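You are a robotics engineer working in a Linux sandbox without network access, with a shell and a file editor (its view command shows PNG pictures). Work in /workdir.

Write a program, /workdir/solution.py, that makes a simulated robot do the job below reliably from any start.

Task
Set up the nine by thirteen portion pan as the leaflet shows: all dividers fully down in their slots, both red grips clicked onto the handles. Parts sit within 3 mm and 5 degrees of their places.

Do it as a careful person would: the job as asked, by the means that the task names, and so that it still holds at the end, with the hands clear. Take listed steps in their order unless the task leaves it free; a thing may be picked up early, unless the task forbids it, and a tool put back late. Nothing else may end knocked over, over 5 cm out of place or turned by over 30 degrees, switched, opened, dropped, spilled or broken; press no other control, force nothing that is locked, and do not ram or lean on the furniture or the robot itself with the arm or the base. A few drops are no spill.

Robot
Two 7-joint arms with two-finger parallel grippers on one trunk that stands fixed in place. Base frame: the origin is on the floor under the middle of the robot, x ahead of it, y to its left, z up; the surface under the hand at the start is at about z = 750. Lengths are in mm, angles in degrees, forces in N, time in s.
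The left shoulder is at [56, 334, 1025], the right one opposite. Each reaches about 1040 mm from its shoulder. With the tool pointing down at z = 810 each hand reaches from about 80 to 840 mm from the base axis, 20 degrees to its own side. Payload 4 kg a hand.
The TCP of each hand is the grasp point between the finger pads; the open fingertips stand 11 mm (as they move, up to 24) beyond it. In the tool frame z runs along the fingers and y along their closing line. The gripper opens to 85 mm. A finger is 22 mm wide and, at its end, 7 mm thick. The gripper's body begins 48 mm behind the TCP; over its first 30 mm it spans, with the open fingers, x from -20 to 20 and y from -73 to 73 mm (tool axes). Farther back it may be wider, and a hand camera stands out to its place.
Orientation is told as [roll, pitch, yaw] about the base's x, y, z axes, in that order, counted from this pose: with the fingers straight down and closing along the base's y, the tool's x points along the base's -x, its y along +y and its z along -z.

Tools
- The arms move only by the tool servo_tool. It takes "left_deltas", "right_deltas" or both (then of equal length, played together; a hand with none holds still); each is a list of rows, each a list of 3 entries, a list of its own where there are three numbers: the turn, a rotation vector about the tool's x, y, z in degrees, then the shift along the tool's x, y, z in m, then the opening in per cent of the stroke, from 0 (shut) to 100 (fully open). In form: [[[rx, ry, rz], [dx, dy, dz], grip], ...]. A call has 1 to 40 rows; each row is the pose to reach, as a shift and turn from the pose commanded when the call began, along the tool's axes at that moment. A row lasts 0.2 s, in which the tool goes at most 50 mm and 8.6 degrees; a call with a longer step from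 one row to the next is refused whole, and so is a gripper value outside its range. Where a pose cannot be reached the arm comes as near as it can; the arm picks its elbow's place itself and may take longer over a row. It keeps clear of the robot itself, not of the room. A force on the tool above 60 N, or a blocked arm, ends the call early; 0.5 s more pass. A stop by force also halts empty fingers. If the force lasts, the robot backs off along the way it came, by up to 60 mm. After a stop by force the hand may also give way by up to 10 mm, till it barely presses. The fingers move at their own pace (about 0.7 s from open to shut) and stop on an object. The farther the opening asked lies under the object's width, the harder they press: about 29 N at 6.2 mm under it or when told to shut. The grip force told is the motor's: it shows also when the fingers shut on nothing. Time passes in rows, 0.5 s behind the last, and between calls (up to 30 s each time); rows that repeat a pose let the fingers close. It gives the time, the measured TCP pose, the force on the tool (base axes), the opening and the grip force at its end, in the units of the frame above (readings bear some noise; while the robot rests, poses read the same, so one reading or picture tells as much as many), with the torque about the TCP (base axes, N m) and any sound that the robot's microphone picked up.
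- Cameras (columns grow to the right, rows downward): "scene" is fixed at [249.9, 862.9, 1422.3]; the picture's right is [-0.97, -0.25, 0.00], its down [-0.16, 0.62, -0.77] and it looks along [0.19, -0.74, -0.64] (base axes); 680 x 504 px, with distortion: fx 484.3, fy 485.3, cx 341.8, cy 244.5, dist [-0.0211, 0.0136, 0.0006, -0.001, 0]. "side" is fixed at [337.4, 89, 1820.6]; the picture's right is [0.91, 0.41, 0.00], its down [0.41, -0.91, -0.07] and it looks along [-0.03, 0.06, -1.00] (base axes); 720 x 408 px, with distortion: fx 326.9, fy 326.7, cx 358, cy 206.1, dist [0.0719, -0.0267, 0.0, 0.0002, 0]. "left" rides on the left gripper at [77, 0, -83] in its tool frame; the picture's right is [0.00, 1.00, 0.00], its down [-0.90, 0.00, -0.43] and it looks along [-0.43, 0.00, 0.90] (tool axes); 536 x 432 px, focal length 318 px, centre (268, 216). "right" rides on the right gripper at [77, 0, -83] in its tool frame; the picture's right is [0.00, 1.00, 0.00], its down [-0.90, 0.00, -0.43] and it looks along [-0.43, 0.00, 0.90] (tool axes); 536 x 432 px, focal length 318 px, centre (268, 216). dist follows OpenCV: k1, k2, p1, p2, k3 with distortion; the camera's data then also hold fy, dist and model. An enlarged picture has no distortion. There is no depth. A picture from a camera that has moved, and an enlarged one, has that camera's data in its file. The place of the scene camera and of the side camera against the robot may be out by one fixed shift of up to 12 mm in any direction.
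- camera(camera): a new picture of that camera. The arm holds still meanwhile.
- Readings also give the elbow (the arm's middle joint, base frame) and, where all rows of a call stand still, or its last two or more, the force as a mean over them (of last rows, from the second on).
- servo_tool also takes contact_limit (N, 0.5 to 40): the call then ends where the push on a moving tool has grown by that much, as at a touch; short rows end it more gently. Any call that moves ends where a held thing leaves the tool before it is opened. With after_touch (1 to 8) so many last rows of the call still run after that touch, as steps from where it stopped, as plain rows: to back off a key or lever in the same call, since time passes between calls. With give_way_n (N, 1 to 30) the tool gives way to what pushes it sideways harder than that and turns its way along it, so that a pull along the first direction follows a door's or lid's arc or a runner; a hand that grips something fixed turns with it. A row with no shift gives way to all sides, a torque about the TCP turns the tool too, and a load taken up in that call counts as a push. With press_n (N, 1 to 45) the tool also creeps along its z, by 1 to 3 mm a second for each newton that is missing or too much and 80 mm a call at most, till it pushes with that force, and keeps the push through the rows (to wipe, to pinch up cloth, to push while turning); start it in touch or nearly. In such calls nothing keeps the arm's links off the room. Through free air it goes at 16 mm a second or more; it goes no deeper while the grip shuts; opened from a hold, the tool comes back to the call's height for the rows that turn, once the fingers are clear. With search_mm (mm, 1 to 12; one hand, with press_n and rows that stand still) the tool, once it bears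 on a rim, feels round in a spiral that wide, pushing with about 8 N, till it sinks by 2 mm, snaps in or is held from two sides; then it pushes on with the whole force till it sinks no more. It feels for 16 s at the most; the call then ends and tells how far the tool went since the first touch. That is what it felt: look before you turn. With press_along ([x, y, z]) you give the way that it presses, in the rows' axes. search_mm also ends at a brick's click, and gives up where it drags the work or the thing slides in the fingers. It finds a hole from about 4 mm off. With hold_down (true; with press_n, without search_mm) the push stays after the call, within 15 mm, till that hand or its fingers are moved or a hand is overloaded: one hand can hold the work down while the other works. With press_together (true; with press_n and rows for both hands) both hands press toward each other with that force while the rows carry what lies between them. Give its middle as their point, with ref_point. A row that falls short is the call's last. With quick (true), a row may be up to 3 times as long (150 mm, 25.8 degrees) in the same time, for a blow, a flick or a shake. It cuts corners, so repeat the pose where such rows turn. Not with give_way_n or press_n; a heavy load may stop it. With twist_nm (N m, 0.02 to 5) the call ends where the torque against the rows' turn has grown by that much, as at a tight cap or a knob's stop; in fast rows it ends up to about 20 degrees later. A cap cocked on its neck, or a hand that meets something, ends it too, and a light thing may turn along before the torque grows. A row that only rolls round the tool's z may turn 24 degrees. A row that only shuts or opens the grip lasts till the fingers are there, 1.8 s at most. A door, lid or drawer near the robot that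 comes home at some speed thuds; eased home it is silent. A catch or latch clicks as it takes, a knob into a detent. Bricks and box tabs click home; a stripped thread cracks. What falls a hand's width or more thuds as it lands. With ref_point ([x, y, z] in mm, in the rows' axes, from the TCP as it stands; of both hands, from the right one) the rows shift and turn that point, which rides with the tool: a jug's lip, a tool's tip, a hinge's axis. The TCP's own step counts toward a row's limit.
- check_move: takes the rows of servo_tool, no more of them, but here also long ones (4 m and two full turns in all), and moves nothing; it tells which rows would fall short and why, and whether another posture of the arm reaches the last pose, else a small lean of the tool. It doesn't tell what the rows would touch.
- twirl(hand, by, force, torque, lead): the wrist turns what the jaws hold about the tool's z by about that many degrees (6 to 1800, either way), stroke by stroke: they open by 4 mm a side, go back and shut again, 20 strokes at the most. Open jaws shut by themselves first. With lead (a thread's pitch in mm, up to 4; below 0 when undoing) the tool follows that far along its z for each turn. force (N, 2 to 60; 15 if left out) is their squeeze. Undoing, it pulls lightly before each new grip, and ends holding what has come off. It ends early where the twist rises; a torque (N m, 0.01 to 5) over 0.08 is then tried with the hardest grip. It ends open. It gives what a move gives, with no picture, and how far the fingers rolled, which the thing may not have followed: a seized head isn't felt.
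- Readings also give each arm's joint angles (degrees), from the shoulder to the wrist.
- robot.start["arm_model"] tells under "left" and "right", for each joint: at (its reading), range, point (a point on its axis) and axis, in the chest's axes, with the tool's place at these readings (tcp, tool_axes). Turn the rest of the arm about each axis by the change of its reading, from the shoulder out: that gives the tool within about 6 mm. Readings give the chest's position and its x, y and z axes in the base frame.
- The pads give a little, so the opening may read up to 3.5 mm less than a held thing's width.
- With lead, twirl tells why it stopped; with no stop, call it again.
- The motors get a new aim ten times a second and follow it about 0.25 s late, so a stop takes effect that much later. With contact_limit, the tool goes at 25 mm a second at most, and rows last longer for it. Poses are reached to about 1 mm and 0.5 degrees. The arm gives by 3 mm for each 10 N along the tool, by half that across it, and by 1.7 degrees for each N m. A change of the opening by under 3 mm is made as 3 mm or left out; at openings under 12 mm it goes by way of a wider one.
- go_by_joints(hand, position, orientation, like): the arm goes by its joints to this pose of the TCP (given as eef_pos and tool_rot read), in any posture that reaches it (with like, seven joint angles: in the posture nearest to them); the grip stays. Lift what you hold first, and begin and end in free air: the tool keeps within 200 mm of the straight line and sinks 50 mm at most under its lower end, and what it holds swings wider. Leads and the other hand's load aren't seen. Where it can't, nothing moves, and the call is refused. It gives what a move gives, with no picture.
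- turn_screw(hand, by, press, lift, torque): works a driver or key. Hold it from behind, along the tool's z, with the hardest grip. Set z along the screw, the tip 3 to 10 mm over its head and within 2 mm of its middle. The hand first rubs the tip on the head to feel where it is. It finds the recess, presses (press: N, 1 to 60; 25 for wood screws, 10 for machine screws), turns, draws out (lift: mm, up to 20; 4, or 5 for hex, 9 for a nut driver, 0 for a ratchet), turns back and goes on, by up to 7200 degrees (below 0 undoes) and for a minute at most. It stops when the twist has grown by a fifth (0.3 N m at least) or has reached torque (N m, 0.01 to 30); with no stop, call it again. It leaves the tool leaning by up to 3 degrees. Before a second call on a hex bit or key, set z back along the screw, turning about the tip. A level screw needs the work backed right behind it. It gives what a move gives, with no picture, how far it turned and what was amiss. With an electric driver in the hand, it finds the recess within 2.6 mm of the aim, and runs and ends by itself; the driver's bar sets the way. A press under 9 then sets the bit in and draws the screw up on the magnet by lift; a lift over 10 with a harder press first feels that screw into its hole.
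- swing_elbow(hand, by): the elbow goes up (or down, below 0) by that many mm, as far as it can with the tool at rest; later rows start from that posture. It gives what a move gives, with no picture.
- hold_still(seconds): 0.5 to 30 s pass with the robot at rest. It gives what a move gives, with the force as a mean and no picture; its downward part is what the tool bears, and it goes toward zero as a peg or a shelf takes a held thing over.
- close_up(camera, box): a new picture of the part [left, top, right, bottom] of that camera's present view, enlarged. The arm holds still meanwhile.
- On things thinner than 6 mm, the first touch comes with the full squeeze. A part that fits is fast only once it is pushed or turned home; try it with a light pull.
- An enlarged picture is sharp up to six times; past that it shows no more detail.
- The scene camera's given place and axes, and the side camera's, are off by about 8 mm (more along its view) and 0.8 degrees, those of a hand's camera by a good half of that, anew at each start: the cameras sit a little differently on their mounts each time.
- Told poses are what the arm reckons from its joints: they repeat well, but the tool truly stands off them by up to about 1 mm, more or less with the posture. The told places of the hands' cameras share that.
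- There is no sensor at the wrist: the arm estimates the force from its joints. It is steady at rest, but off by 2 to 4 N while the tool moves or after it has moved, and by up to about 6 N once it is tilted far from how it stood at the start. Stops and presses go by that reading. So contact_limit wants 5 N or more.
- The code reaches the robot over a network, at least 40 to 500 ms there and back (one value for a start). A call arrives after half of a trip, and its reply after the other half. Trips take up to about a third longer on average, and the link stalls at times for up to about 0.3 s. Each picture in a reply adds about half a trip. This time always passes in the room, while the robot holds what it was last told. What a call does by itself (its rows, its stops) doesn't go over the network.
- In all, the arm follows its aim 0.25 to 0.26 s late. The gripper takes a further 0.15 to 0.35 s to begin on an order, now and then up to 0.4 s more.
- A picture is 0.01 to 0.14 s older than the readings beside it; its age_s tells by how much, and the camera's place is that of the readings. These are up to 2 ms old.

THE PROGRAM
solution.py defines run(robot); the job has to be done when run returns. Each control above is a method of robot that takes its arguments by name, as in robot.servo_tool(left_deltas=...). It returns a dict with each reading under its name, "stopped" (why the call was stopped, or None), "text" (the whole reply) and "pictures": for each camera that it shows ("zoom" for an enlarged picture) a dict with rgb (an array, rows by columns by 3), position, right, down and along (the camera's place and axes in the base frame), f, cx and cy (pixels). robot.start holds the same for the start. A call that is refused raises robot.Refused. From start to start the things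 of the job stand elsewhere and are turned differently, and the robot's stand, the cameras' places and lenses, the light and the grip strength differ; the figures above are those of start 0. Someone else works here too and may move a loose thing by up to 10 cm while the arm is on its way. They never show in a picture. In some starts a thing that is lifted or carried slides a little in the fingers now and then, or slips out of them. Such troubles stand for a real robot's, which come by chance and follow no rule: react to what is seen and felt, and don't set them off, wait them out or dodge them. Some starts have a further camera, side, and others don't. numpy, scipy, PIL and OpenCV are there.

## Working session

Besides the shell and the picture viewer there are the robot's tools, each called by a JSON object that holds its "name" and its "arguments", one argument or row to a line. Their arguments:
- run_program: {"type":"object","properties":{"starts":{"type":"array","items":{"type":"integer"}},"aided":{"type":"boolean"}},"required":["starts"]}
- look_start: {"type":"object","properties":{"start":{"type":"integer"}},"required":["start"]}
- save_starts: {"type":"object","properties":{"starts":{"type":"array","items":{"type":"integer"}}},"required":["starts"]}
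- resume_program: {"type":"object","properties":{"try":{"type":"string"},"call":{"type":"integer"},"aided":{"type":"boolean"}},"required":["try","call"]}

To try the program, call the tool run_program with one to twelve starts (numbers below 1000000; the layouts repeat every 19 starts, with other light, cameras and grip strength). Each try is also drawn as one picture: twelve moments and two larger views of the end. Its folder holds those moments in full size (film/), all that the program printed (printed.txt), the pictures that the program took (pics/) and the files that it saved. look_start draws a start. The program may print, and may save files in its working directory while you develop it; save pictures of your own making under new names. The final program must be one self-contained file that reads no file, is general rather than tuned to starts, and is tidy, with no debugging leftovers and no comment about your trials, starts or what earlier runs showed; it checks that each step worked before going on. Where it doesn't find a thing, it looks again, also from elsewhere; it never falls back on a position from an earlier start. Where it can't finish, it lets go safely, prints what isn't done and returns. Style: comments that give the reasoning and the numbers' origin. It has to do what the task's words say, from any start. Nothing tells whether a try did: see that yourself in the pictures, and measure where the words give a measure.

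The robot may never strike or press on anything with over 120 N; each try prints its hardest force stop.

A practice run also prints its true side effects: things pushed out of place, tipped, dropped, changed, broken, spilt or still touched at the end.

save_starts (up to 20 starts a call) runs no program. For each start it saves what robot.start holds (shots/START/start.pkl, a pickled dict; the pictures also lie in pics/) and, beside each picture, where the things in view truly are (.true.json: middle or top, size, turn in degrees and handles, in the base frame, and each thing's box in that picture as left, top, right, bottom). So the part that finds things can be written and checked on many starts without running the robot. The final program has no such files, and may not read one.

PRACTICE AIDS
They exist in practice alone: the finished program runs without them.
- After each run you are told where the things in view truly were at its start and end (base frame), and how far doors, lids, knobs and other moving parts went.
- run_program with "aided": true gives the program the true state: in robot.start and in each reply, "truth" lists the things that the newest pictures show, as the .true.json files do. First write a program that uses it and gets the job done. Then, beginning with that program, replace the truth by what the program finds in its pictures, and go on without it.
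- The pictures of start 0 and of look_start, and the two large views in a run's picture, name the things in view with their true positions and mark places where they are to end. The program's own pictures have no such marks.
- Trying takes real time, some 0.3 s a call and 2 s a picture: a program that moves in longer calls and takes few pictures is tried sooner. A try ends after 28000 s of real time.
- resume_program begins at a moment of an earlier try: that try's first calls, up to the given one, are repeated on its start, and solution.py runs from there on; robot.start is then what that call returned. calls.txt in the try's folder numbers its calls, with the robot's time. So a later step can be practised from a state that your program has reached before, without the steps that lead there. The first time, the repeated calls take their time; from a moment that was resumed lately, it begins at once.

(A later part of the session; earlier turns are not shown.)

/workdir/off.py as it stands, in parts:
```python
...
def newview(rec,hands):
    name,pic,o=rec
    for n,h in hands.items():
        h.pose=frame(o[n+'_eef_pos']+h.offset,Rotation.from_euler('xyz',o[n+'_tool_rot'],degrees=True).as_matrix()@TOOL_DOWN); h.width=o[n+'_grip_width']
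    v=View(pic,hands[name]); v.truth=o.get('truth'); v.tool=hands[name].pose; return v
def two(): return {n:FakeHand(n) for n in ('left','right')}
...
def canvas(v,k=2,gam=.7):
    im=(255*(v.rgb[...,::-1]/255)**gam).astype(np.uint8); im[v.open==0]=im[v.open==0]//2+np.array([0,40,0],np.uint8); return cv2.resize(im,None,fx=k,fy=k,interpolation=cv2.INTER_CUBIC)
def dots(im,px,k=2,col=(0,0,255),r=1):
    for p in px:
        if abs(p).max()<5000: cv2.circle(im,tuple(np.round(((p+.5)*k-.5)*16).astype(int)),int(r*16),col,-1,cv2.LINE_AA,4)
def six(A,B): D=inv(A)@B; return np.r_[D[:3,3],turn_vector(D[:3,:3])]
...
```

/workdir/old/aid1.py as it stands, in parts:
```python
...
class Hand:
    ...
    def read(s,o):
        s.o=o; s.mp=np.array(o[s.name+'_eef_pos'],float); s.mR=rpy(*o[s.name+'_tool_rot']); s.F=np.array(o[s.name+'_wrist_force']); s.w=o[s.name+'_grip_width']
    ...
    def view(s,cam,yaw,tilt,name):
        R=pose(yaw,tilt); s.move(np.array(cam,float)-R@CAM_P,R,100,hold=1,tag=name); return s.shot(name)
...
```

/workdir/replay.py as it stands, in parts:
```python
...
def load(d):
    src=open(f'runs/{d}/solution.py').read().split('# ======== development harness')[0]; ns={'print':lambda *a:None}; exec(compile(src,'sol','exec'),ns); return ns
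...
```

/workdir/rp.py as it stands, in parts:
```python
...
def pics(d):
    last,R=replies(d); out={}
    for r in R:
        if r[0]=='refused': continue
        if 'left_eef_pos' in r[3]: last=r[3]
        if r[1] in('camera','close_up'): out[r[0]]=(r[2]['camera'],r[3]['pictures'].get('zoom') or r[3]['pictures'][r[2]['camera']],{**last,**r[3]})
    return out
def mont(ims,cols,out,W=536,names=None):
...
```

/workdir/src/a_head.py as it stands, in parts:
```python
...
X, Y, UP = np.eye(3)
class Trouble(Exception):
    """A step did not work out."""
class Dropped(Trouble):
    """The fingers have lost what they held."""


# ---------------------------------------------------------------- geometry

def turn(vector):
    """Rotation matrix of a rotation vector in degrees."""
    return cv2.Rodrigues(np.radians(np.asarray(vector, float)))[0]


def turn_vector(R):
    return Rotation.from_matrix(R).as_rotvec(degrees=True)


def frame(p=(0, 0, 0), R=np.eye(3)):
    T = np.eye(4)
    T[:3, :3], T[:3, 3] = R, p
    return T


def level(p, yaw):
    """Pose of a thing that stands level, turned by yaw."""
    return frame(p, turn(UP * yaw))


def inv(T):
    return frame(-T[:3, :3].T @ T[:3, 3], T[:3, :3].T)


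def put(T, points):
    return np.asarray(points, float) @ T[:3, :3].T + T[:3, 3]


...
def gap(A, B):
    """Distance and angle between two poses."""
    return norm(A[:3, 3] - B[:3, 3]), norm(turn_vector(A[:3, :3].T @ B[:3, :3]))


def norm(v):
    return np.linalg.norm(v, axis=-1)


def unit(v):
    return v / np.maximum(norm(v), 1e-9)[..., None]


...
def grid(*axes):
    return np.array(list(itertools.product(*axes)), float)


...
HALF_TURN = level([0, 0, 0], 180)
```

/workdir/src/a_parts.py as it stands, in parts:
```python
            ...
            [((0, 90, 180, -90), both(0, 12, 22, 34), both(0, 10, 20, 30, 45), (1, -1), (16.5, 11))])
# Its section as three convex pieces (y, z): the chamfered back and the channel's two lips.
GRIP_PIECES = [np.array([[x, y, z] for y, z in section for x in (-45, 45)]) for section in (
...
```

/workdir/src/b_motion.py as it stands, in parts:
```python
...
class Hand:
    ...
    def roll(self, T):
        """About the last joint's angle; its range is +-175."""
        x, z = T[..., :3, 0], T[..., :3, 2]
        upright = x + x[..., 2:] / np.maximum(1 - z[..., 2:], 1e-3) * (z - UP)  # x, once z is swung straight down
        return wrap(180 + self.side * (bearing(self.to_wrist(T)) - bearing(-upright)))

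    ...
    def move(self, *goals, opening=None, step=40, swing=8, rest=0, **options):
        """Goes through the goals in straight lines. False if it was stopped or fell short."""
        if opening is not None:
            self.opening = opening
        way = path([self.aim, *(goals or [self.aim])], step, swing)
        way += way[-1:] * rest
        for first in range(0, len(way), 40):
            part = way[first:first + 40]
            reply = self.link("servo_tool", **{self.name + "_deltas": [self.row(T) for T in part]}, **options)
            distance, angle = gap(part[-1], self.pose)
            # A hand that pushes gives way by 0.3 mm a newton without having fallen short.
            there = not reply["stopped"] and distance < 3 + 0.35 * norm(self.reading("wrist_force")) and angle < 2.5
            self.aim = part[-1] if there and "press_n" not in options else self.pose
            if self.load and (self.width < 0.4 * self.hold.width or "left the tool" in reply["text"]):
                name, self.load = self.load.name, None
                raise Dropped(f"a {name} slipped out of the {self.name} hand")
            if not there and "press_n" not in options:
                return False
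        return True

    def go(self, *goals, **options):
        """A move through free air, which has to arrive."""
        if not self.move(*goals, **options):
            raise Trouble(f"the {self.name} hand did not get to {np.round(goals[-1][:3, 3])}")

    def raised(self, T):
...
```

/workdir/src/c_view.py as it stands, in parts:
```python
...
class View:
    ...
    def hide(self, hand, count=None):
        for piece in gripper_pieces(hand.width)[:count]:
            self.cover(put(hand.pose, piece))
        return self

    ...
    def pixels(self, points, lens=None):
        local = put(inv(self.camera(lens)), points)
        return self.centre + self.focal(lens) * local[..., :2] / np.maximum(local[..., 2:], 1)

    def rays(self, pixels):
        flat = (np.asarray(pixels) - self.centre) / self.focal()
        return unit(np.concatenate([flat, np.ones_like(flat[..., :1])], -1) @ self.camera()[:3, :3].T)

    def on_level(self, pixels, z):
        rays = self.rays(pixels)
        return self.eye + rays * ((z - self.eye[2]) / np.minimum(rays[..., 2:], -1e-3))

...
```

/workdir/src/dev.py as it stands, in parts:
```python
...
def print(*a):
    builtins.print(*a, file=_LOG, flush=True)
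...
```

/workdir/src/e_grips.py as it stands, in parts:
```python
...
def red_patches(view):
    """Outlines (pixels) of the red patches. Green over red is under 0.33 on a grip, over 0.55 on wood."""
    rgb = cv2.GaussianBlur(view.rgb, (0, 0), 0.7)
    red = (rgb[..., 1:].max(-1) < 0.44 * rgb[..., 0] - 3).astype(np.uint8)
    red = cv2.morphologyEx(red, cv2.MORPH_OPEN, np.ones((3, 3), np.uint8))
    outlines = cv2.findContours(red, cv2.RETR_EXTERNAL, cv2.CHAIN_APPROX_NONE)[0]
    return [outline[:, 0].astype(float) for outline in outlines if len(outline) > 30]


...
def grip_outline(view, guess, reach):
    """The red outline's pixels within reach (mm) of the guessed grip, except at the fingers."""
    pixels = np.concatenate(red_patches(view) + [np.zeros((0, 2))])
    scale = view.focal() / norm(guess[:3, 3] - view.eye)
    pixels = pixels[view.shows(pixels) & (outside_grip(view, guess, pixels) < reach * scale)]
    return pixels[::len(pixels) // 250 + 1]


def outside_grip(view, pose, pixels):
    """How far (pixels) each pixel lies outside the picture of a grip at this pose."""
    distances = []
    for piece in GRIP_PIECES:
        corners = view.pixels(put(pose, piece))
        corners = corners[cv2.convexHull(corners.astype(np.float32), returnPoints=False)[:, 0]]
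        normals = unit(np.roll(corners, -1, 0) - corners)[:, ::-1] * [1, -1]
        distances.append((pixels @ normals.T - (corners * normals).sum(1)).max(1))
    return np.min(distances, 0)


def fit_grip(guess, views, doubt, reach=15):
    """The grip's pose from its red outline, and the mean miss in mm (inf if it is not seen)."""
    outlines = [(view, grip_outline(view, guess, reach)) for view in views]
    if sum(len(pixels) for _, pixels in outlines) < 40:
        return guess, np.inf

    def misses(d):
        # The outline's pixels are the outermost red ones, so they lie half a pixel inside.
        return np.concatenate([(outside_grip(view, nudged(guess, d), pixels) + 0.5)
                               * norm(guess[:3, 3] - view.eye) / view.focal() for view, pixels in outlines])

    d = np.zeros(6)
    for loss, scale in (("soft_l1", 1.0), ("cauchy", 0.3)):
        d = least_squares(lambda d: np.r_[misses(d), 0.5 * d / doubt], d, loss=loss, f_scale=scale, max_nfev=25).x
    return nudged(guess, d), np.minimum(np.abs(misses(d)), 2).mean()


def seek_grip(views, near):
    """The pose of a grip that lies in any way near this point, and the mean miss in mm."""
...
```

{"name": "run_program", "arguments": {
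  "starts": [12,13,14,16],
  "aided": true
}}

```text
start 12: the program ran to its end; ended at 490 s after 257 calls; force stops 0; side effects: none; picture: runs/009_start12/film.png
truly, at the start (base frame, mm): portion pan middle [499.0, 212.0, 789.0], turned -90.0 degrees; long divider middle [451.0, 545.0, 793.0], turned 0.0 degrees; long divider middle [451.0, 505.0, 793.0], turned 0.0 degrees; long divider middle [451.0, 465.0, 793.0], turned 0.0 degrees; short divider middle [389.0, -38.0, 793.0], turned 0.0 degrees; short divider middle [389.0, -68.0, 793.0], turned 0.0 degrees; short divider middle [389.0, -98.0, 793.0], turned 0.0 degrees; short divider middle [388.0, -128.0, 793.0], turned 0.0 degrees; short divider middle [388.0, -158.0, 793.0], turned 0.0 degrees; short divider middle [388.0, -188.0, 793.0], turned 0.0 degrees; silicone grip middle [311.0, 333.0, 771.0], turned -59.0 degrees; silicone grip middle [313.0, 106.0, 771.0], turned 0.0 degrees; short divider holder middle [389.0, -113.0, 773.0], turned -90.0 degrees; long divider holder middle [451.0, 505.0, 773.0], turned -90.0 degrees; beech pastry board middle [449.0, 190.0, 756.0], turned -90.0 degrees
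truly, at the end (base frame, mm): portion pan middle [499.0, 212.0, 789.0], turned -90.0 degrees; long divider middle [441.0, 212.0, 789.0], turned -90.0 degrees; long divider middle [498.0, 212.0, 789.0], turned -90.0 degrees; long divider middle [556.0, 211.0, 789.0], turned -90.0 degrees; short divider middle [499.0, 329.0, 789.0], turned 0.0 degrees; short divider middle [499.0, 282.0, 789.0], turned 0.0 degrees; short divider middle [499.0, 235.0, 789.0], turned 0.0 degrees; short divider middle [388.0, -128.0, 793.0], turned 0.0 degrees; short divider middle [388.0, -158.0, 793.0], turned 0.0 degrees; short divider middle [388.0, -188.0, 793.0], turned 0.0 degrees; silicone grip middle [311.0, 333.0, 771.0], turned -59.0 degrees; silicone grip middle [313.0, 106.0, 771.0], turned 0.0 degrees; long divider holder middle [451.0, 505.0, 773.0], turned -90.0 degrees; beech pastry board middle [449.0, 190.0, 756.0], turned -90.0 degrees; plastic measure middle [510.0, -584.0, 753.0], turned 178.0 degrees; plastic measure middle [690.0, -561.0, 752.0], turned 10.0 degrees
slot)
    ~~~~~~~~^^^^^^^^^^^^
  File "solution.py", line 1522, in fill
    self.place(kind, slot)
    ~~~~~~~~~~^^^^^^^^^^^^
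  File "solution.py", line 1493, in place
    hand = self.fetch(kind, self.pan @ slot)
  File "solution.py", line 1287, in fetch
    part = self.find(hands[0], kind)
  File "solution.py", line 1272, in find
    part = self.locate(hand, kind, np.r_[place[:2], BOARD_Z + 35])
  File "solution.py", line 1254, in locate
    return seek_divider(kind, views, near, known, ground)
  File "solution.py", line 1558, in seek_divider
    raise RuntimeError('stop')
RuntimeError: stop

start 13: the program ran to its end; ended at 1032 s after 561 calls; force stops 0; side effects: none; picture: runs/009_start13/film.png
truly, at the start (base frame, mm): portion pan middle [645.0, 143.0, 789.0], turned -90.0 degrees; long divider middle [595.0, 476.0, 793.0], turned 0.0 degrees; long divider middle [595.0, 436.0, 793.0], turned 0.0 degrees; long divider middle [595.0, 396.0, 793.0], turned 0.0 degrees; short divider middle [537.0, -107.0, 793.0], turned 0.0 degrees; short divider middle [537.0, -137.0, 793.0], turned 0.0 degrees; short divider middle [537.0, -167.0, 793.0], turned 0.0 degrees; short divider middle [537.0, -197.0, 793.0], turned 0.0 degrees; short divider middle [537.0, -227.0, 793.0], turned 0.0 degrees; short divider middle [537.0, -257.0, 793.0], turned 0.0 degrees; silicone grip middle [472.0, 221.0, 771.0], turned 141.0 degrees; silicone grip middle [435.0, 101.0, 771.0], turned 1.0 degrees; short divider holder middle [537.0, -182.0, 773.0], turned -90.0 degrees; long divider holder middle [595.0, 436.0, 773.0], turned -90.0 degrees; beech pastry board middle [595.0, 121.0, 756.0], turned -90.0 degrees
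truly, at the end (base frame, mm): portion pan middle [645.0, 143.0, 789.0], turned -90.0 degrees; long divider middle [588.0, 143.0, 789.0], turned -90.0 degrees; long divider middle [646.0, 143.0, 789.0], turned -90.0 degrees; long divider middle [703.0, 143.0, 789.0], turned -90.0 degrees; short divider middle [646.0, 261.0, 789.0], turned 0.0 degrees; short divider middle [645.0, 214.0, 789.0], turned 0.0 degrees; short divider middle [646.0, 167.0, 789.0], turned 0.0 degrees; short divider middle [646.0, 120.0, 789.0], turned 0.0 degrees; short divider middle [646.0, 72.0, 789.0], turned 0.0 degrees; short divider middle [646.0, 25.0, 789.0], turned 0.0 degrees; silicone grip middle [634.0, 48.0, 819.0], turned -35.0 degrees; silicone grip middle [645.0, 108.0, 822.0], turned 166.0 degrees; beech pastry board middle [595.0, 121.0, 756.0], turned -90.0 degrees; short divider holder middle [537.0, -182.0, 773.0], turned -90.0 degrees; pan leaflet middle [928.0, 57.0, 883.0], turned -96.0 degrees; plastic measure middle [660.0, -584.0, 753.0], turned 178.0 degrees
Traceback (most recent call last):
  File "solution.py", line 1605, in run
    try: _run(SPY)
         ~~~~^^^^^
  File "solution.py", line 1551, in run
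    job.fill(kind, slot)
    ~~~~~~~~^^^^^^^^^^^^
  File "solution.py", line 1530, in fill
    raise Trouble(f"a {kind.name} could not be put in its place")
<run_path>.Trouble: a grip could not be put in its place

start 14: the program ran to its end; ended at 249 s after 119 calls; force stops 0; side effects: none; picture: runs/009_start14/film.png
truly, at the start (base frame, mm): portion pan middle [595.0, 194.0, 789.0], turned -90.0 degrees; long divider middle [543.0, 527.0, 793.0], turned 0.0 degrees; long divider middle [543.0, 487.0, 793.0], turned 0.0 degrees; long divider middle [543.0, 447.0, 793.0], turned 0.0 degrees; short divider middle [490.0, -57.0, 793.0], turned 0.0 degrees; short divider middle [490.0, -87.0, 793.0], turned 0.0 degrees; short divider middle [490.0, -117.0, 793.0], turned 0.0 degrees; short divider middle [490.0, -147.0, 793.0], turned 0.0 degrees; short divider middle [490.0, -177.0, 793.0], turned 0.0 degrees; short divider middle [491.0, -207.0, 793.0], turned 0.0 degrees; silicone grip middle [410.0, 256.0, 771.0], turned 0.0 degrees; silicone grip middle [394.0, 8.0, 771.0], turned 121.0 degrees; long divider holder middle [543.0, 487.0, 773.0], turned -90.0 degrees; short divider holder middle [490.0, -132.0, 773.0], turned -90.0 degrees; beech pastry board middle [546.0, 172.0, 756.0], turned -90.0 degrees
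truly, at the end (base frame, mm): portion pan middle [596.0, 194.0, 789.0], turned -90.0 degrees; long divider middle [540.0, 194.0, 767.0], turned -78.0 degrees; long divider middle [596.0, 194.0, 789.0], turned -90.0 degrees; long divider middle [653.0, 195.0, 789.0], turned -90.0 degrees; short divider middle [490.0, -57.0, 793.0], turned 0.0 degrees; short divider middle [490.0, -87.0, 793.0], turned 0.0 degrees; short divider middle [490.0, -117.0, 793.0], turned 0.0 degrees; short divider middle [490.0, -147.0, 793.0], turned 0.0 degrees; short divider middle [491.0, -177.0, 793.0], turned 0.0 degrees; short divider middle [491.0, -207.0, 793.0], turned 0.0 degrees; silicone grip middle [410.0, 256.0, 771.0], turned 0.0 degrees; silicone grip middle [394.0, 8.0, 771.0], turned 121.0 degrees; long divider holder middle [543.0, 487.0, 773.0], turned -89.0 degrees; beech pastry board middle [546.0, 172.0, 756.0], turned -90.0 degrees; plastic measure middle [610.0, -584.0, 753.0], turned 178.0 degrees; short divider holder middle [490.0, -132.0, 773.0], turned -90.0 degrees
slot)
    ~~~~~~~~^^^^^^^^^^^^
  File "solution.py", line 1522, in fill
    self.place(kind, slot)
    ~~~~~~~~~~^^^^^^^^^^^^
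  File "solution.py", line 1493, in place
    hand = self.fetch(kind, self.pan @ slot)
  File "solution.py", line 1287, in fetch
    part = self.find(hands[0], kind)
  File "solution.py", line 1272, in find
    part = self.locate(hand, kind, np.r_[place[:2], BOARD_Z + 35])
  File "solution.py", line 1254, in locate
    return seek_divider(kind, views, near, known, ground)
  File "solution.py", line 1558, in seek_divider
    raise RuntimeError('stop')
RuntimeError: stop

start 16: the program ran to its end; ended at 143 s after 74 calls; force stops 0; side effects: none; picture: runs/009_start16/film.png
truly, at the start (base frame, mm): portion pan middle [645.0, -20.0, 789.0], turned -89.0 degrees; long divider middle [592.0, 313.0, 793.0], turned 1.0 degrees; long divider middle [592.0, 273.0, 793.0], turned 1.0 degrees; long divider middle [593.0, 233.0, 793.0], turned 1.0 degrees; short divider middle [540.0, -271.0, 793.0], turned 1.0 degrees; short divider middle [540.0, -301.0, 793.0], turned 1.0 degrees; short divider middle [541.0, -331.0, 793.0], turned 1.0 degrees; short divider middle [541.0, -361.0, 793.0], turned 1.0 degrees; short divider middle [541.0, -391.0, 793.0], turned 1.0 degrees; short divider middle [542.0, -421.0, 793.0], turned 1.0 degrees; silicone grip middle [455.0, 75.0, 771.0], turned -123.0 degrees; silicone grip middle [437.0, -85.0, 771.0], turned 152.0 degrees; beech pastry board middle [596.0, -42.0, 756.0], turned -89.0 degrees; long divider holder middle [592.0, 273.0, 773.0], turned -89.0 degrees; short divider holder middle [541.0, -346.0, 773.0], turned -89.0 degrees; pan leaflet middle [924.0, 110.0, 883.0], turned -86.0 degrees
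truly, at the end (base frame, mm): portion pan middle [645.0, -20.0, 789.0], turned -89.0 degrees; long divider middle [592.0, 313.0, 793.0], turned 1.0 degrees; long divider middle [592.0, 273.0, 793.0], turned 1.0 degrees; long divider middle [703.0, -20.0, 789.0], turned -89.0 degrees; short divider middle [540.0, -271.0, 793.0], turned 1.0 degrees; short divider middle [540.0, -301.0, 793.0], turned 1.0 degrees; short divider middle [541.0, -331.0, 793.0], turned 1.0 degrees; short divider middle [541.0, -361.0, 793.0], turned 1.0 degrees; short divider middle [541.0, -391.0, 793.0], turned 1.0 degrees; short divider middle [542.0, -421.0, 793.0], turned 1.0 degrees; silicone grip middle [455.0, 75.0, 771.0], turned -123.0 degrees; silicone grip middle [437.0, -85.0, 771.0], turned 152.0 degrees; beech pastry board middle [596.0, -42.0, 756.0], turned -89.0 degrees; short divider holder middle [541.0, -346.0, 773.0], turned -89.0 degrees; long divider holder middle [592.0, 273.0, 773.0], turned -89.0 degrees
slot)
    ~~~~~~~~^^^^^^^^^^^^
  File "solution.py", line 1522, in fill
    self.place(kind, slot)
    ~~~~~~~~~~^^^^^^^^^^^^
  File "solution.py", line 1493, in place
    hand = self.fetch(kind, self.pan @ slot)
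  File "solution.py", line 1287, in fetch
    part = self.find(hands[0], kind)
  File "solution.py", line 1272, in find
    part = self.locate(hand, kind, np.r_[place[:2], BOARD_Z + 35])
  File "solution.py", line 1254, in locate
    return seek_divider(kind, views, near, known, ground)
  File "solution.py", line 1558, in seek_divider
    raise RuntimeError('stop')
RuntimeError: stop
```

```bash
cd /workdir; cat > lg.sh <<'E'
#!/bin/bash
# lg.sh run pattern before after
grep -B${3:-6} -A${4:-2} -E "$2" runs/$1/log.txt | sed -E 's/the force on the tool changed by as much as.*/contact/; s/; the commanded pose is now.*//; s/ +/ /g; s/\[ /[/g; s/\{.contact_limit.: ([0-9]+)\}/cl\1/' | cut -c1-${5:-170}
E
chmod +x lg.sh; for s in 12 14 16; do echo == $s; ./lg.sh 009_start$s "trying again" 4 1; done; echo; grep -E "^(PRESS|seat|CAUGHT)" runs/009_start13/log.txt | tr '\n' ';' | sed 's/PRESS//g' | cut -c1-1200; echo; grep -E "^(GRIP|PICK grip|in hand|clicks|.*trying|last look .*[0-9]$)" runs/009_start13/log.txt | head -40
```

```text
== 12
 #242 458s r se [412.4 235.8 840.4] [0 0 180] F [-1 -1 0] w 0.0 q [53 61 -14 46 13 75 -64] cl8 
 #243 461s r se [412.1 237. 835.7] [0 0 180] F [-2 0 8] w 0.0 q [53 61 -14 46 13 74 -64] cl8 
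PRESS right -86.5 -0.3
 #244 462s r se [412.1 236.3 879.7] [0 0 180] F [-1 1 0] w 0.0 q [53 59 -16 42 14 80 -64] 
the right hand did not get to [412. 236. 886.]; trying again
 #245 464s l se [449.5 450.8 1059.7] [0 0 -180] F [1 -1 1] w 85.1 q [-62 27 -69 87 25 83 -8] 
== 14
 #106 214s l se [541.9 527.1 886.2] [0 0 -179] F [0 -1 -2] w 2.0 q [-18 37 7 85 -5 58 25] 
 #107 218s l se [538.8 193.5 887.2] [0 0 91] F [-1 1 -2] w 2.0 q [4 36 -18 89 13 57 63] 
post cost 2.1
 #108 224s r se [377.8 159.7 1091.7] [38 21 -74] F [1 -3 -2] w 85.3 q [38 16 -36 98 49 39 -1] 
the right hand did not get to [383. 158. 1089.]; trying again
 #109 229s r se [448.4 -449.4 1061.1] [0 0 180] F [1 -1 -2] w 85.3 q [-14 14 4 88 -1 78 18] 
== 16
 #61 117s l se [700.6 120.5 841.9] [0 8 91] F [0 1 1] w 0.0 q [-1 68 -54 47 43 78 55] cl8 
 #62 120s l se [701.4 120.5 836.4] [0 8 91] F [1 0 6] w 0.0 q [-1 68 -54 47 43 77 55] cl8 
PRESS left 137.0 -0.9
 #63 120s l se [700.7 120.8 880.6] [0 8 91] F [1 -1 1] w 0.0 q [0 66 -54 43 41 82 57] 
the left hand did not get to [701. 120. 886.]; trying again
 #64 125s r se [582. -50.7 1033.8] [0 25 180] F [-1 0 2] w 84.7 q [39 25 5 82 15 53 -42] 

seat 0.09564023427810753; left -137.0 -0.4; left 137.0 -0.1;seat 0.6437500644698275; left -137.0 -0.6; left 137.0 -0.3;seat 0.13912186148991168; left -137.0 -0.7; left 137.0 -0.2;seat 0.5381405423878505; left -86.5 -0.1; left 86.5 -0.1;seat 0.21248900921955283; left -86.5 -0.3; left 86.5 -0.5;seat 0.2087078288172961; left -86.5 -0.3; left 86.5 -0.7;seat -0.0616953170058423; right -86.5 -0.7; left 86.5 -0.4;seat 0.28311049837930113; right -86.5 -0.4; right 86.5 -0.7;seat 0.5956908201992519; right -86.5 -0.3; right 86.5 -0.3;

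GRIP seen [436.6 101.5 768.7] [-68.3  67.1 -69.5] 0.46
GRIP seen [435.6 101.3 766.4] [-72.   71.1 -67.4] 0.43
PICK grip left [435.6 101.3 766.4] {'roll': 90, 'along': -34, 'lean': 10, 'depth': 16.5, 'skew': 0}
the grip is no longer where it was; trying again
GRIP seen [476.9  37.3 768.7] [-68.1  65.9 -69.3] 0.68
GRIP seen [476.   37.7 767.3] [68.4 70.8 69.9] 0.43
PICK grip left [476.   37.7 767.3] {'roll': -90, 'along': 34, 'lean': 10, 'depth': 16.5, 'skew': 0}
last look [-0.   2.1 -0.6] 0.14
GRIP seen [653.9 107.5 927.5] [-0.   1.4 54.3] 1.09
the grip can't be taken from the left hand; trying again
GRIP seen [473.1 221.6 766.3] [-48.2  99.9 -94.7] 0.4
PICK grip left [473.1 221.6 766.3] {'roll': 90, 'along': 34, 'lean': 10, 'depth': 16.5, 'skew': 0}
last look [ 0.4 -2.4 -0.6] 0.17
GRIP seen [666.4  89.8 872.2] [153.9  78.   25. ] 1.7
the grip can't be taken from the left hand; trying again
GRIP seen [627.9  70.6 795.6] [  0.4 -68.1 -44.9] 1.59
the grip was not found; trying again
GRIP seen [628.3  68.8 794.1] [ 82.5 -87.2  27.3] 1.59
the grip was not found; trying again
GRIP seen [628.3  68.2 794.6] [ 82.7 -87.1  27.3] 1.6
the grip was not found; trying again
GRIP seen [628.3  68.9 794. ] [ 82.5 -86.9  27.1] 1.6
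the grip was not found; trying again
GRIP seen [628.7  72.6 792. ] [  8.9 -71.9 -38.2] 1.58
the grip was not found; trying again
GRIP seen [629.6  70.6 795.1] [  9.7 -72.3 -38.3] 1.6
the grip was not found; trying again
GRIP seen [628.2  68.7 793.9] [ 83.1 -86.7  27.6] 1.6
the grip was not found; trying again
```

```bash
cd /workdir; grep -n -E "close_up|camera|GRIP|PICK grip|lens|last look" runs/009_start13/log.txt | sed -n '/PICK short/,$p;1,0p' | head -0; grep -E "lens" runs/009_start13/log.txt;  awk '/GRIP seen/{f++} f>=1 && f<=6' runs/009_start13/log.txt | grep -E "close_up|GRIP|PICK|last" | cut -c1-50 | tr '\n' ';'
```

```text
left lens [  0.3   1.7 -12.    0.4  -0.   -0.   -0.1] [645.9 143.3] -0.2349684354210905
right lens [ 0.8 -3.5  3.6 -0.2  0.3 -0.3 -0.1] [644.9 143.3] 0.1957381645392789
GRIP seen [436.6 101.5 768.7] [-68.3  67.1 -69.5] ;   #370 close_up left [133, 41, 401, 257] ;   #373 close_up left [155, 41, 400, 239] ;   #375 close_up left [178, 72, 379, 234] ;GRIP seen [435.6 101.3 766.4] [-72.   71.1 -67.4] ;PICK grip left [435.6 101.3 766.4] {'roll': 90, 'a;   #377 close_up left [207, 115, 314, 201] ;   #379 close_up left [91, 2, 429, 274] ;last look [0. 0. 0.] inf;   #386 close_up right [136, 47, 403, 262] ;   #388 close_up right [159, 76, 359, 237] ;   #390 close_up right [122, 49, 381, 258] ;GRIP seen [476.9  37.3 768.7] [-68.1  65.9 -69.3] ;   #397 close_up left [131, 40, 399, 256] ;   #399 close_up left [153, 42, 398, 239] ;   #401 close_up left [178, 72, 379, 233] ;GRIP seen [476.   37.7 767.3] [68.4 70.8 69.9] 0.4;PICK grip left [476.   37.7 767.3] {'roll': -90, ';   #403 close_up left [194, 0, 306, 90] ;   #405 close_up left [91, 2, 429, 274] ;last look [-0.   2.1 -0.6] 0.14;   #413 close_up right [132, 67, 372, 260] ;   #415 close_up right [160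, 85, 362, 247] ;   #418 close_up right [145, 62, 393, 261] ;GRIP seen [653.9 107.5 927.5] [-0.   1.4 54.3] 1.0;   #427 close_up left [172, 74, 368, 233] ;   #429 close_up left [150, 44, 383, 232] ;   #431 close_up left [178, 73, 379, 234] ;GRIP seen [473.1 221.6 766.3] [-48.2  99.9 -94.7] ;PICK grip left [473.1 221.6 766.3] {'roll': 90, 'a;   #433 close_up left [251, 0, 359, 86] ;   #435 close_up left [106, 6, 442, 277] ;last look [ 0.4 -2.4 -0.6] 0.17;   #443 close_up right [141, 54, 398, 262] ;   #445 close_up right [158, 77, 370, 247] ;   #447 close_up right [154, 76, 383, 261] ;
```

```bash
cd /workdir; python rp.py 4 480 009_start13:370,373,377,403,405,413,415,418
```

```text
(no output)
```

View /workdir/v/a.png

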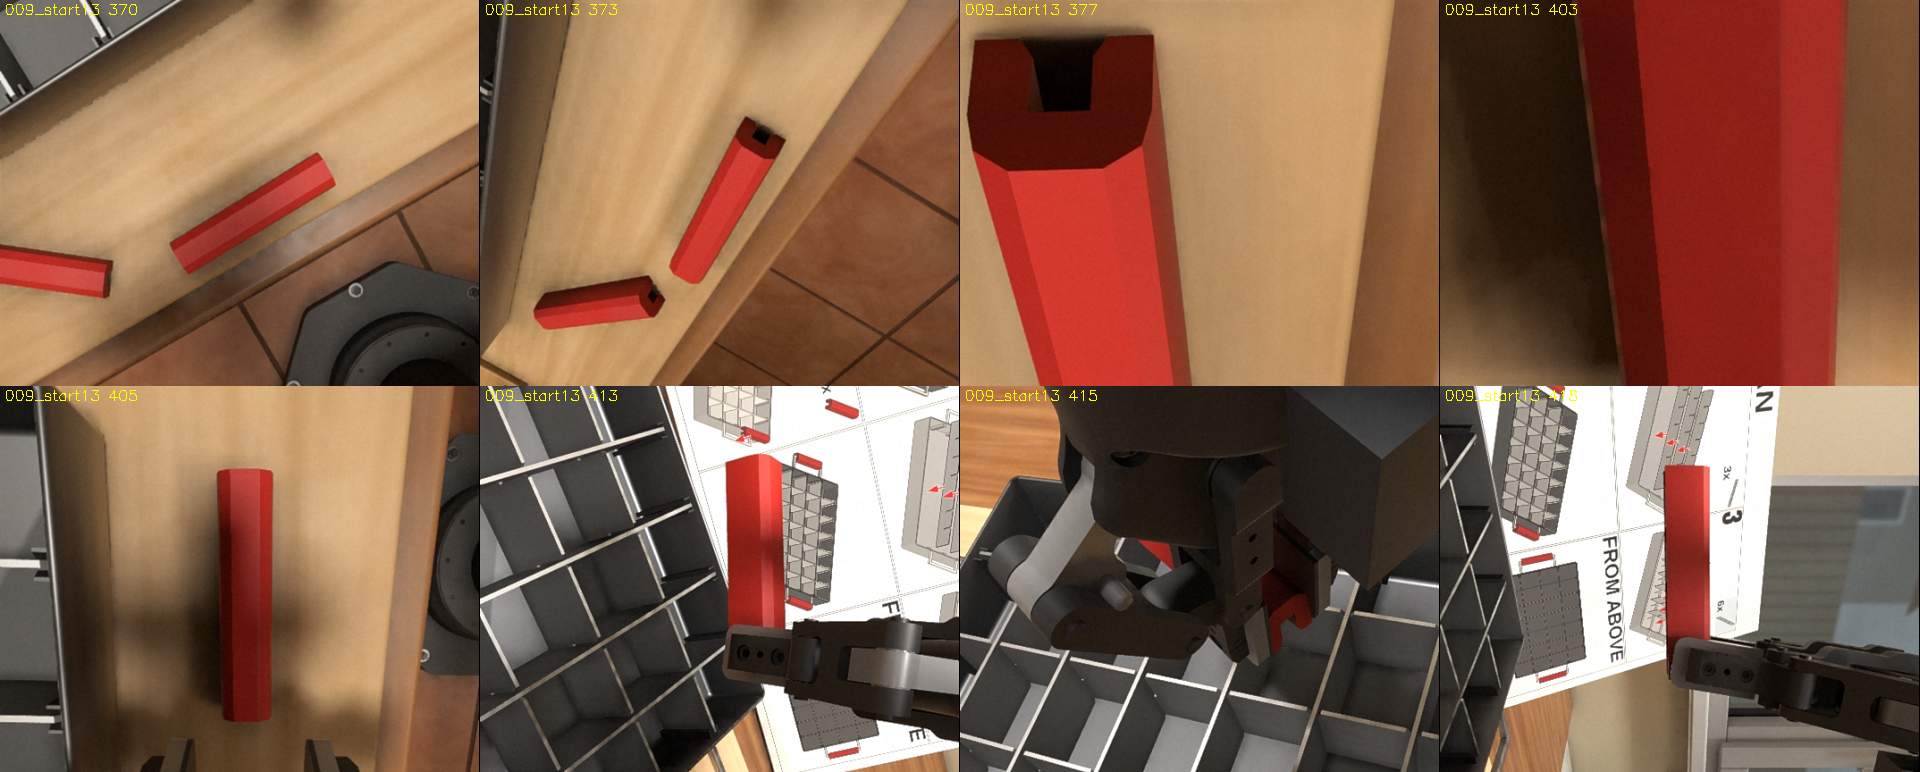

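```bash
cd /workdir; cat > t8.py <<'E'
from off import *
H=two(); H['left'].lens=np.array([0.3,1.7,-12,0.4,0,0,-0.1])
P=pics('009_start13'); v=newview(P[377],H); print(v.rgb.shape)
px=np.array([(975,40),(1020,39),(1031,55),(1030,110),(1090,110),(1093,53),(1105,37),(1153,35),(1152,110),(1143,146),(1104,169),(1008,171),(973,152),(967,113)])-[960,0]
sc=min(480/v.rgb.shape[1],int(480*.806)/v.rgb.shape[0]); px=(px+.5)/sc-.5
a,b=v.on_level(px[[0,7]],762); y=unit(b-a); n=np.cross(y,UP); r=v.rays(px); p=v.eye+r*(((a-v.eye)@n)/(r@n))[:,None]
print(np.c_[(p-(a+b)/2)@y,p[:,2]-771.5].round(1).tolist(), (a+b)/2)
E
python t8.py
```

```text
(432, 536, 3)
[[-9.9, -9.5], [-4.9, -9.5], [-3.5, -7.0], [-3.2, 1.0], [3.3, 1.2], [3.3, -7.1], [4.6, -9.4], [9.9, -9.5], [9.9, 1.4], [9.0, 6.4], [5.0, 9.4], [-5.0, 9.3], [-8.9, 6.6], [-9.9, 1.2]] [452.43  31.7  762.  ]
```

```bash
cd /workdir; python - <<'E'
p='src/a_parts.py'; s=open(p).read()
a=s.index("# Its section as three")
s=s[:a]+'''# Its section as three convex pieces (y, z): the rounded back and the channel's two lips.
GRIP_PIECES = [np.array([[x, y, z] for y, z in section for x in (-45, 45)]) for section in (
    [(-10, 1.2), (10, 1.2), (9, 6.5), (5, 9.5), (-5, 9.5), (-9, 6.5)],
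    [(-10, -9.5), (-4.8, -9.5), (-3.3, -7), (-3.3, 8), (-9, 6.5), (-10, 1.2)],
    [(10, -9.5), (4.8, -9.5), (3.3, -7), (3.3, 8), (9, 6.5), (10, 1.2)])]
# Where the channel is open: the way it faces, and its corners.
GRIP_MOUTHS = [(s * X, grid([45 * s], (-3.5, 3.5), (-9.5, 1.2))) for s in (-1, 1)] + [
    (-UP, grid((-45, 45), (-3.5, 3.5), [-9.5]))]
'''
open(p,'w').write(s)
p='src/e_grips.py'; s=open(p).read()
a=s.index("def outside_grip("); b=s.index("def fit_grip(")
s=s[:a]+'''def outside(corners, pixels):
    """How far each pixel lies outside the convex hull of the corners; below 0 inside."""
    corners = corners[cv2.convexHull(corners.astype(np.float32), returnPoints=False)[:, 0]]
    normals = unit(np.roll(corners, -1, 0) - corners)[:, ::-1] * [1, -1]
    return (pixels @ normals.T - (corners * normals).sum(1)).max(1)


def outside_grip(view, pose, pixels):
    """How far each pixel lies outside the red of a grip at this pose; its channel may look red or black."""
    distance = np.min([outside(view.pixels(put(pose, piece)), pixels) for piece in GRIP_PIECES], 0)
    eye = put(inv(pose), view.eye)
    for facing, corners in GRIP_MOUTHS:
        if (eye - corners[0]) @ facing > 5:
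            distance = np.maximum(distance, -np.maximum(outside(view.pixels(put(pose, corners)), pixels), 0))
    return distance


'''+s[b:]
s=s.replace("cv2.RETR_EXTERNAL","cv2.RETR_LIST")
s=s.replace('''    outlines = [(view, grip_outline(view, guess, reach)) for view in views]
    if sum(len(pixels) for _, pixels in outlines) < 40:
        return guess, np.inf
''','''    outlines = [(view, grip_outline(view, guess, reach)) for view in views]
    if sum(len(pixels) for _, pixels in outlines) < 40:
        return guess, np.inf
''')
open(p,'w').write(s)

p='src/b_motion.py'; s=open(p).read()
s=s.replace('''            if self.load and (self.width < 0.4 * self.hold.width or "left the tool" in reply["text"]):
                name, self.load = self.load.name, None
                raise Dropped(f"a {name} slipped out of the {self.name} hand")
''','''            self.check_load()
            self.other.check_load()
''')
s=s.replace('''    def go(self, *goals, **options):
        """A move through free air, which has to arrive."""
        if not self.move(*goals, **options):
            raise Trouble(f"the {self.name} hand did not get to {np.round(goals[-1][:3, 3])}")
''','''    def check_load(self):
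        gone = f"({self.name} hand): the held thing left" in self.link.reply["text"]
        if self.load and (gone or self.width < 0.4 * self.hold.width):
            name, self.load = self.load.name, None
            raise Dropped(f"a {name} slipped out of the {self.name} hand", self)

    def go(self, *goals, **options):
        """A move through free air, which has to arrive; a quick one may need a moment more."""
        if not self.move(*goals, **options):
            lagging = not self.link.reply["stopped"] and gap(goals[-1], self.pose)[0] < 40
            if not (lagging and self.move(goals[-1], step=10, swing=3, rest=2)):
                raise Trouble(f"the {self.name} hand did not get to {np.round(goals[-1][:3, 3])}")
''')
open(p,'w').write(s)
p='src/a_head.py'; s=open(p).read()
s=s.replace('''    """The fingers have lost what they held."""
''','''    """The fingers have lost what they held."""

    def __init__(self, message, hand):
        super().__init__(message)
        self.hand = hand
''')
open(p,'w').write(s)
E
cat > t8.py <<'E'
from off import *
H=two(); H['left'].lens=np.array([0.3,1.7,-12,0.4,0,0,-0.1]); H['right'].lens=np.array([0.8,-3.5,3.6,-0.2,0.3,-0.3,-0.1]); H['right'].offset=np.array([1,0,0.])
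P=pics('009_start13')
for ns in ((370,373,375),(386,388,390),(397,399,401),(427,429,431),(405,),(435,),(413,418)):
    V=[newview(P[n],H) for n in ns]
    for v in V: v.hide(H['left' if v.hand.name=='right' else 'right'])
    near=V[0].on_level(V[0].size/2,780) if ns[0]!=413 else np.array([650,110,900.])
    t=min([t for t in V[0].truth if 'grip' in t['name']],key=lambda t:norm(t['centre']-near)); G=level(np.array(t['centre'])+UP*.5,t['yaw']+90)
    out=[]
    for r in (0,90,180,-90):
        p,m=fit_grip(G@frame(R=turn(X*r)),V,np.array([8,8,8,20,10,10])); out.append((round(float(m),2),round(float(turn_vector((inv(G)@p)[:3,:3])[0]))))
    t0=time.time(); p,m=seek_grip(V,G[:3,3]+[8,5,10]); p=min((p,p@HALF_TURN),key=lambda p:gap(p,G)[1])
    print(ns,t['centre'],t['tilt'],out,six(G,p).round(1),round(m,2),round(time.time()-t0,1))
E
python t8.py
```

```text
(370, 373, 375) [435.0, 101.0, 771.0] 0 [(0.41, 2), (0.34, 89), (0.6, -178), (0.35, -92)] [  0.3  -0.7  -1.2 -90.2   0.4  -0.2] 0.34 2.4
(386, 388, 390) [475.0, 37.0, 771.0] 0 [(0.56, -3), (0.66, 86), (0.48, 179), (0.55, -87)] [  0.5  -1.   -4.9 178.9   0.1   0.2] 0.46 2.4
(397, 399, 401) [475.0, 37.0, 771.0] 0 [(0.41, 2), (0.3, 90), (0.58, 178), (0.3, -91)] [ 0.2 -1.  -5.1 89.7 -0.4 -0.6] 0.3 2.0
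(427, 429, 431) [472.0, 221.0, 771.0] 0 [(0.51, -2), (0.32, 88), (0.57, 178), (0.42, -94)] [-0.7  0.5 -1.7 87.7 -0.2  0.5] 0.27 2.3
(405,) [475.0, 37.0, 771.0] 0 [(0.26, -3), (0.12, 93), (0.37, 177), (0.11, -93)] [  0.5  -0.8  -1.9 -93.   -0.7  -1.9] 0.11 0.6
(435,) [472.0, 221.0, 771.0] 0 [(0.27, 1), (0.13, 90), (0.37, -179), (0.13, -95)] [ -0.9   0.2  -3.3 -95.   -4.3  -3.8] 0.12 0.7
(413, 418) [645.0, 97.0, 928.0] 4 [(0.48, -17), (1.03, 89), (0.76, -157), (1.1, -91)] [ -13.8   -2.3    1.1 -110.3    0.1   -1.5] 0.46 1.7
```

```bash
cd /workdir; cat >> t8.py <<'E'
ims=[]
V=[newview(P[n],H) for n in (427,429,431)]; G=level([472,221,771.5],231); p,m=fit_grip(G,V,np.array([8,8,8,20,10,10])); print(six(G,p))
for v in V:
    k=3; im=canvas(v,k); dots(im,grip_outline(v,G,15),k,(0,255,0),1.5)
    for pc in GRIP_PIECES: cv2.polylines(im,[cv2.convexHull(((v.pixels(put(p,pc))+.5)*k-.5).astype(np.int32))],True,(255,255,0),1)
    c=((v.pixels(G[:3,3]))*k).astype(int); ims.append(im[max(0,c[1]-330):c[1]+330,c[0]-330:c[0]+330][:660,:660].copy())
mont(ims,3,'v/a.png',640)
E
python t8.py | tail -1
```

```text
[-0.7   0.6  -1.42 -2.4   0.65 -0.01]
```

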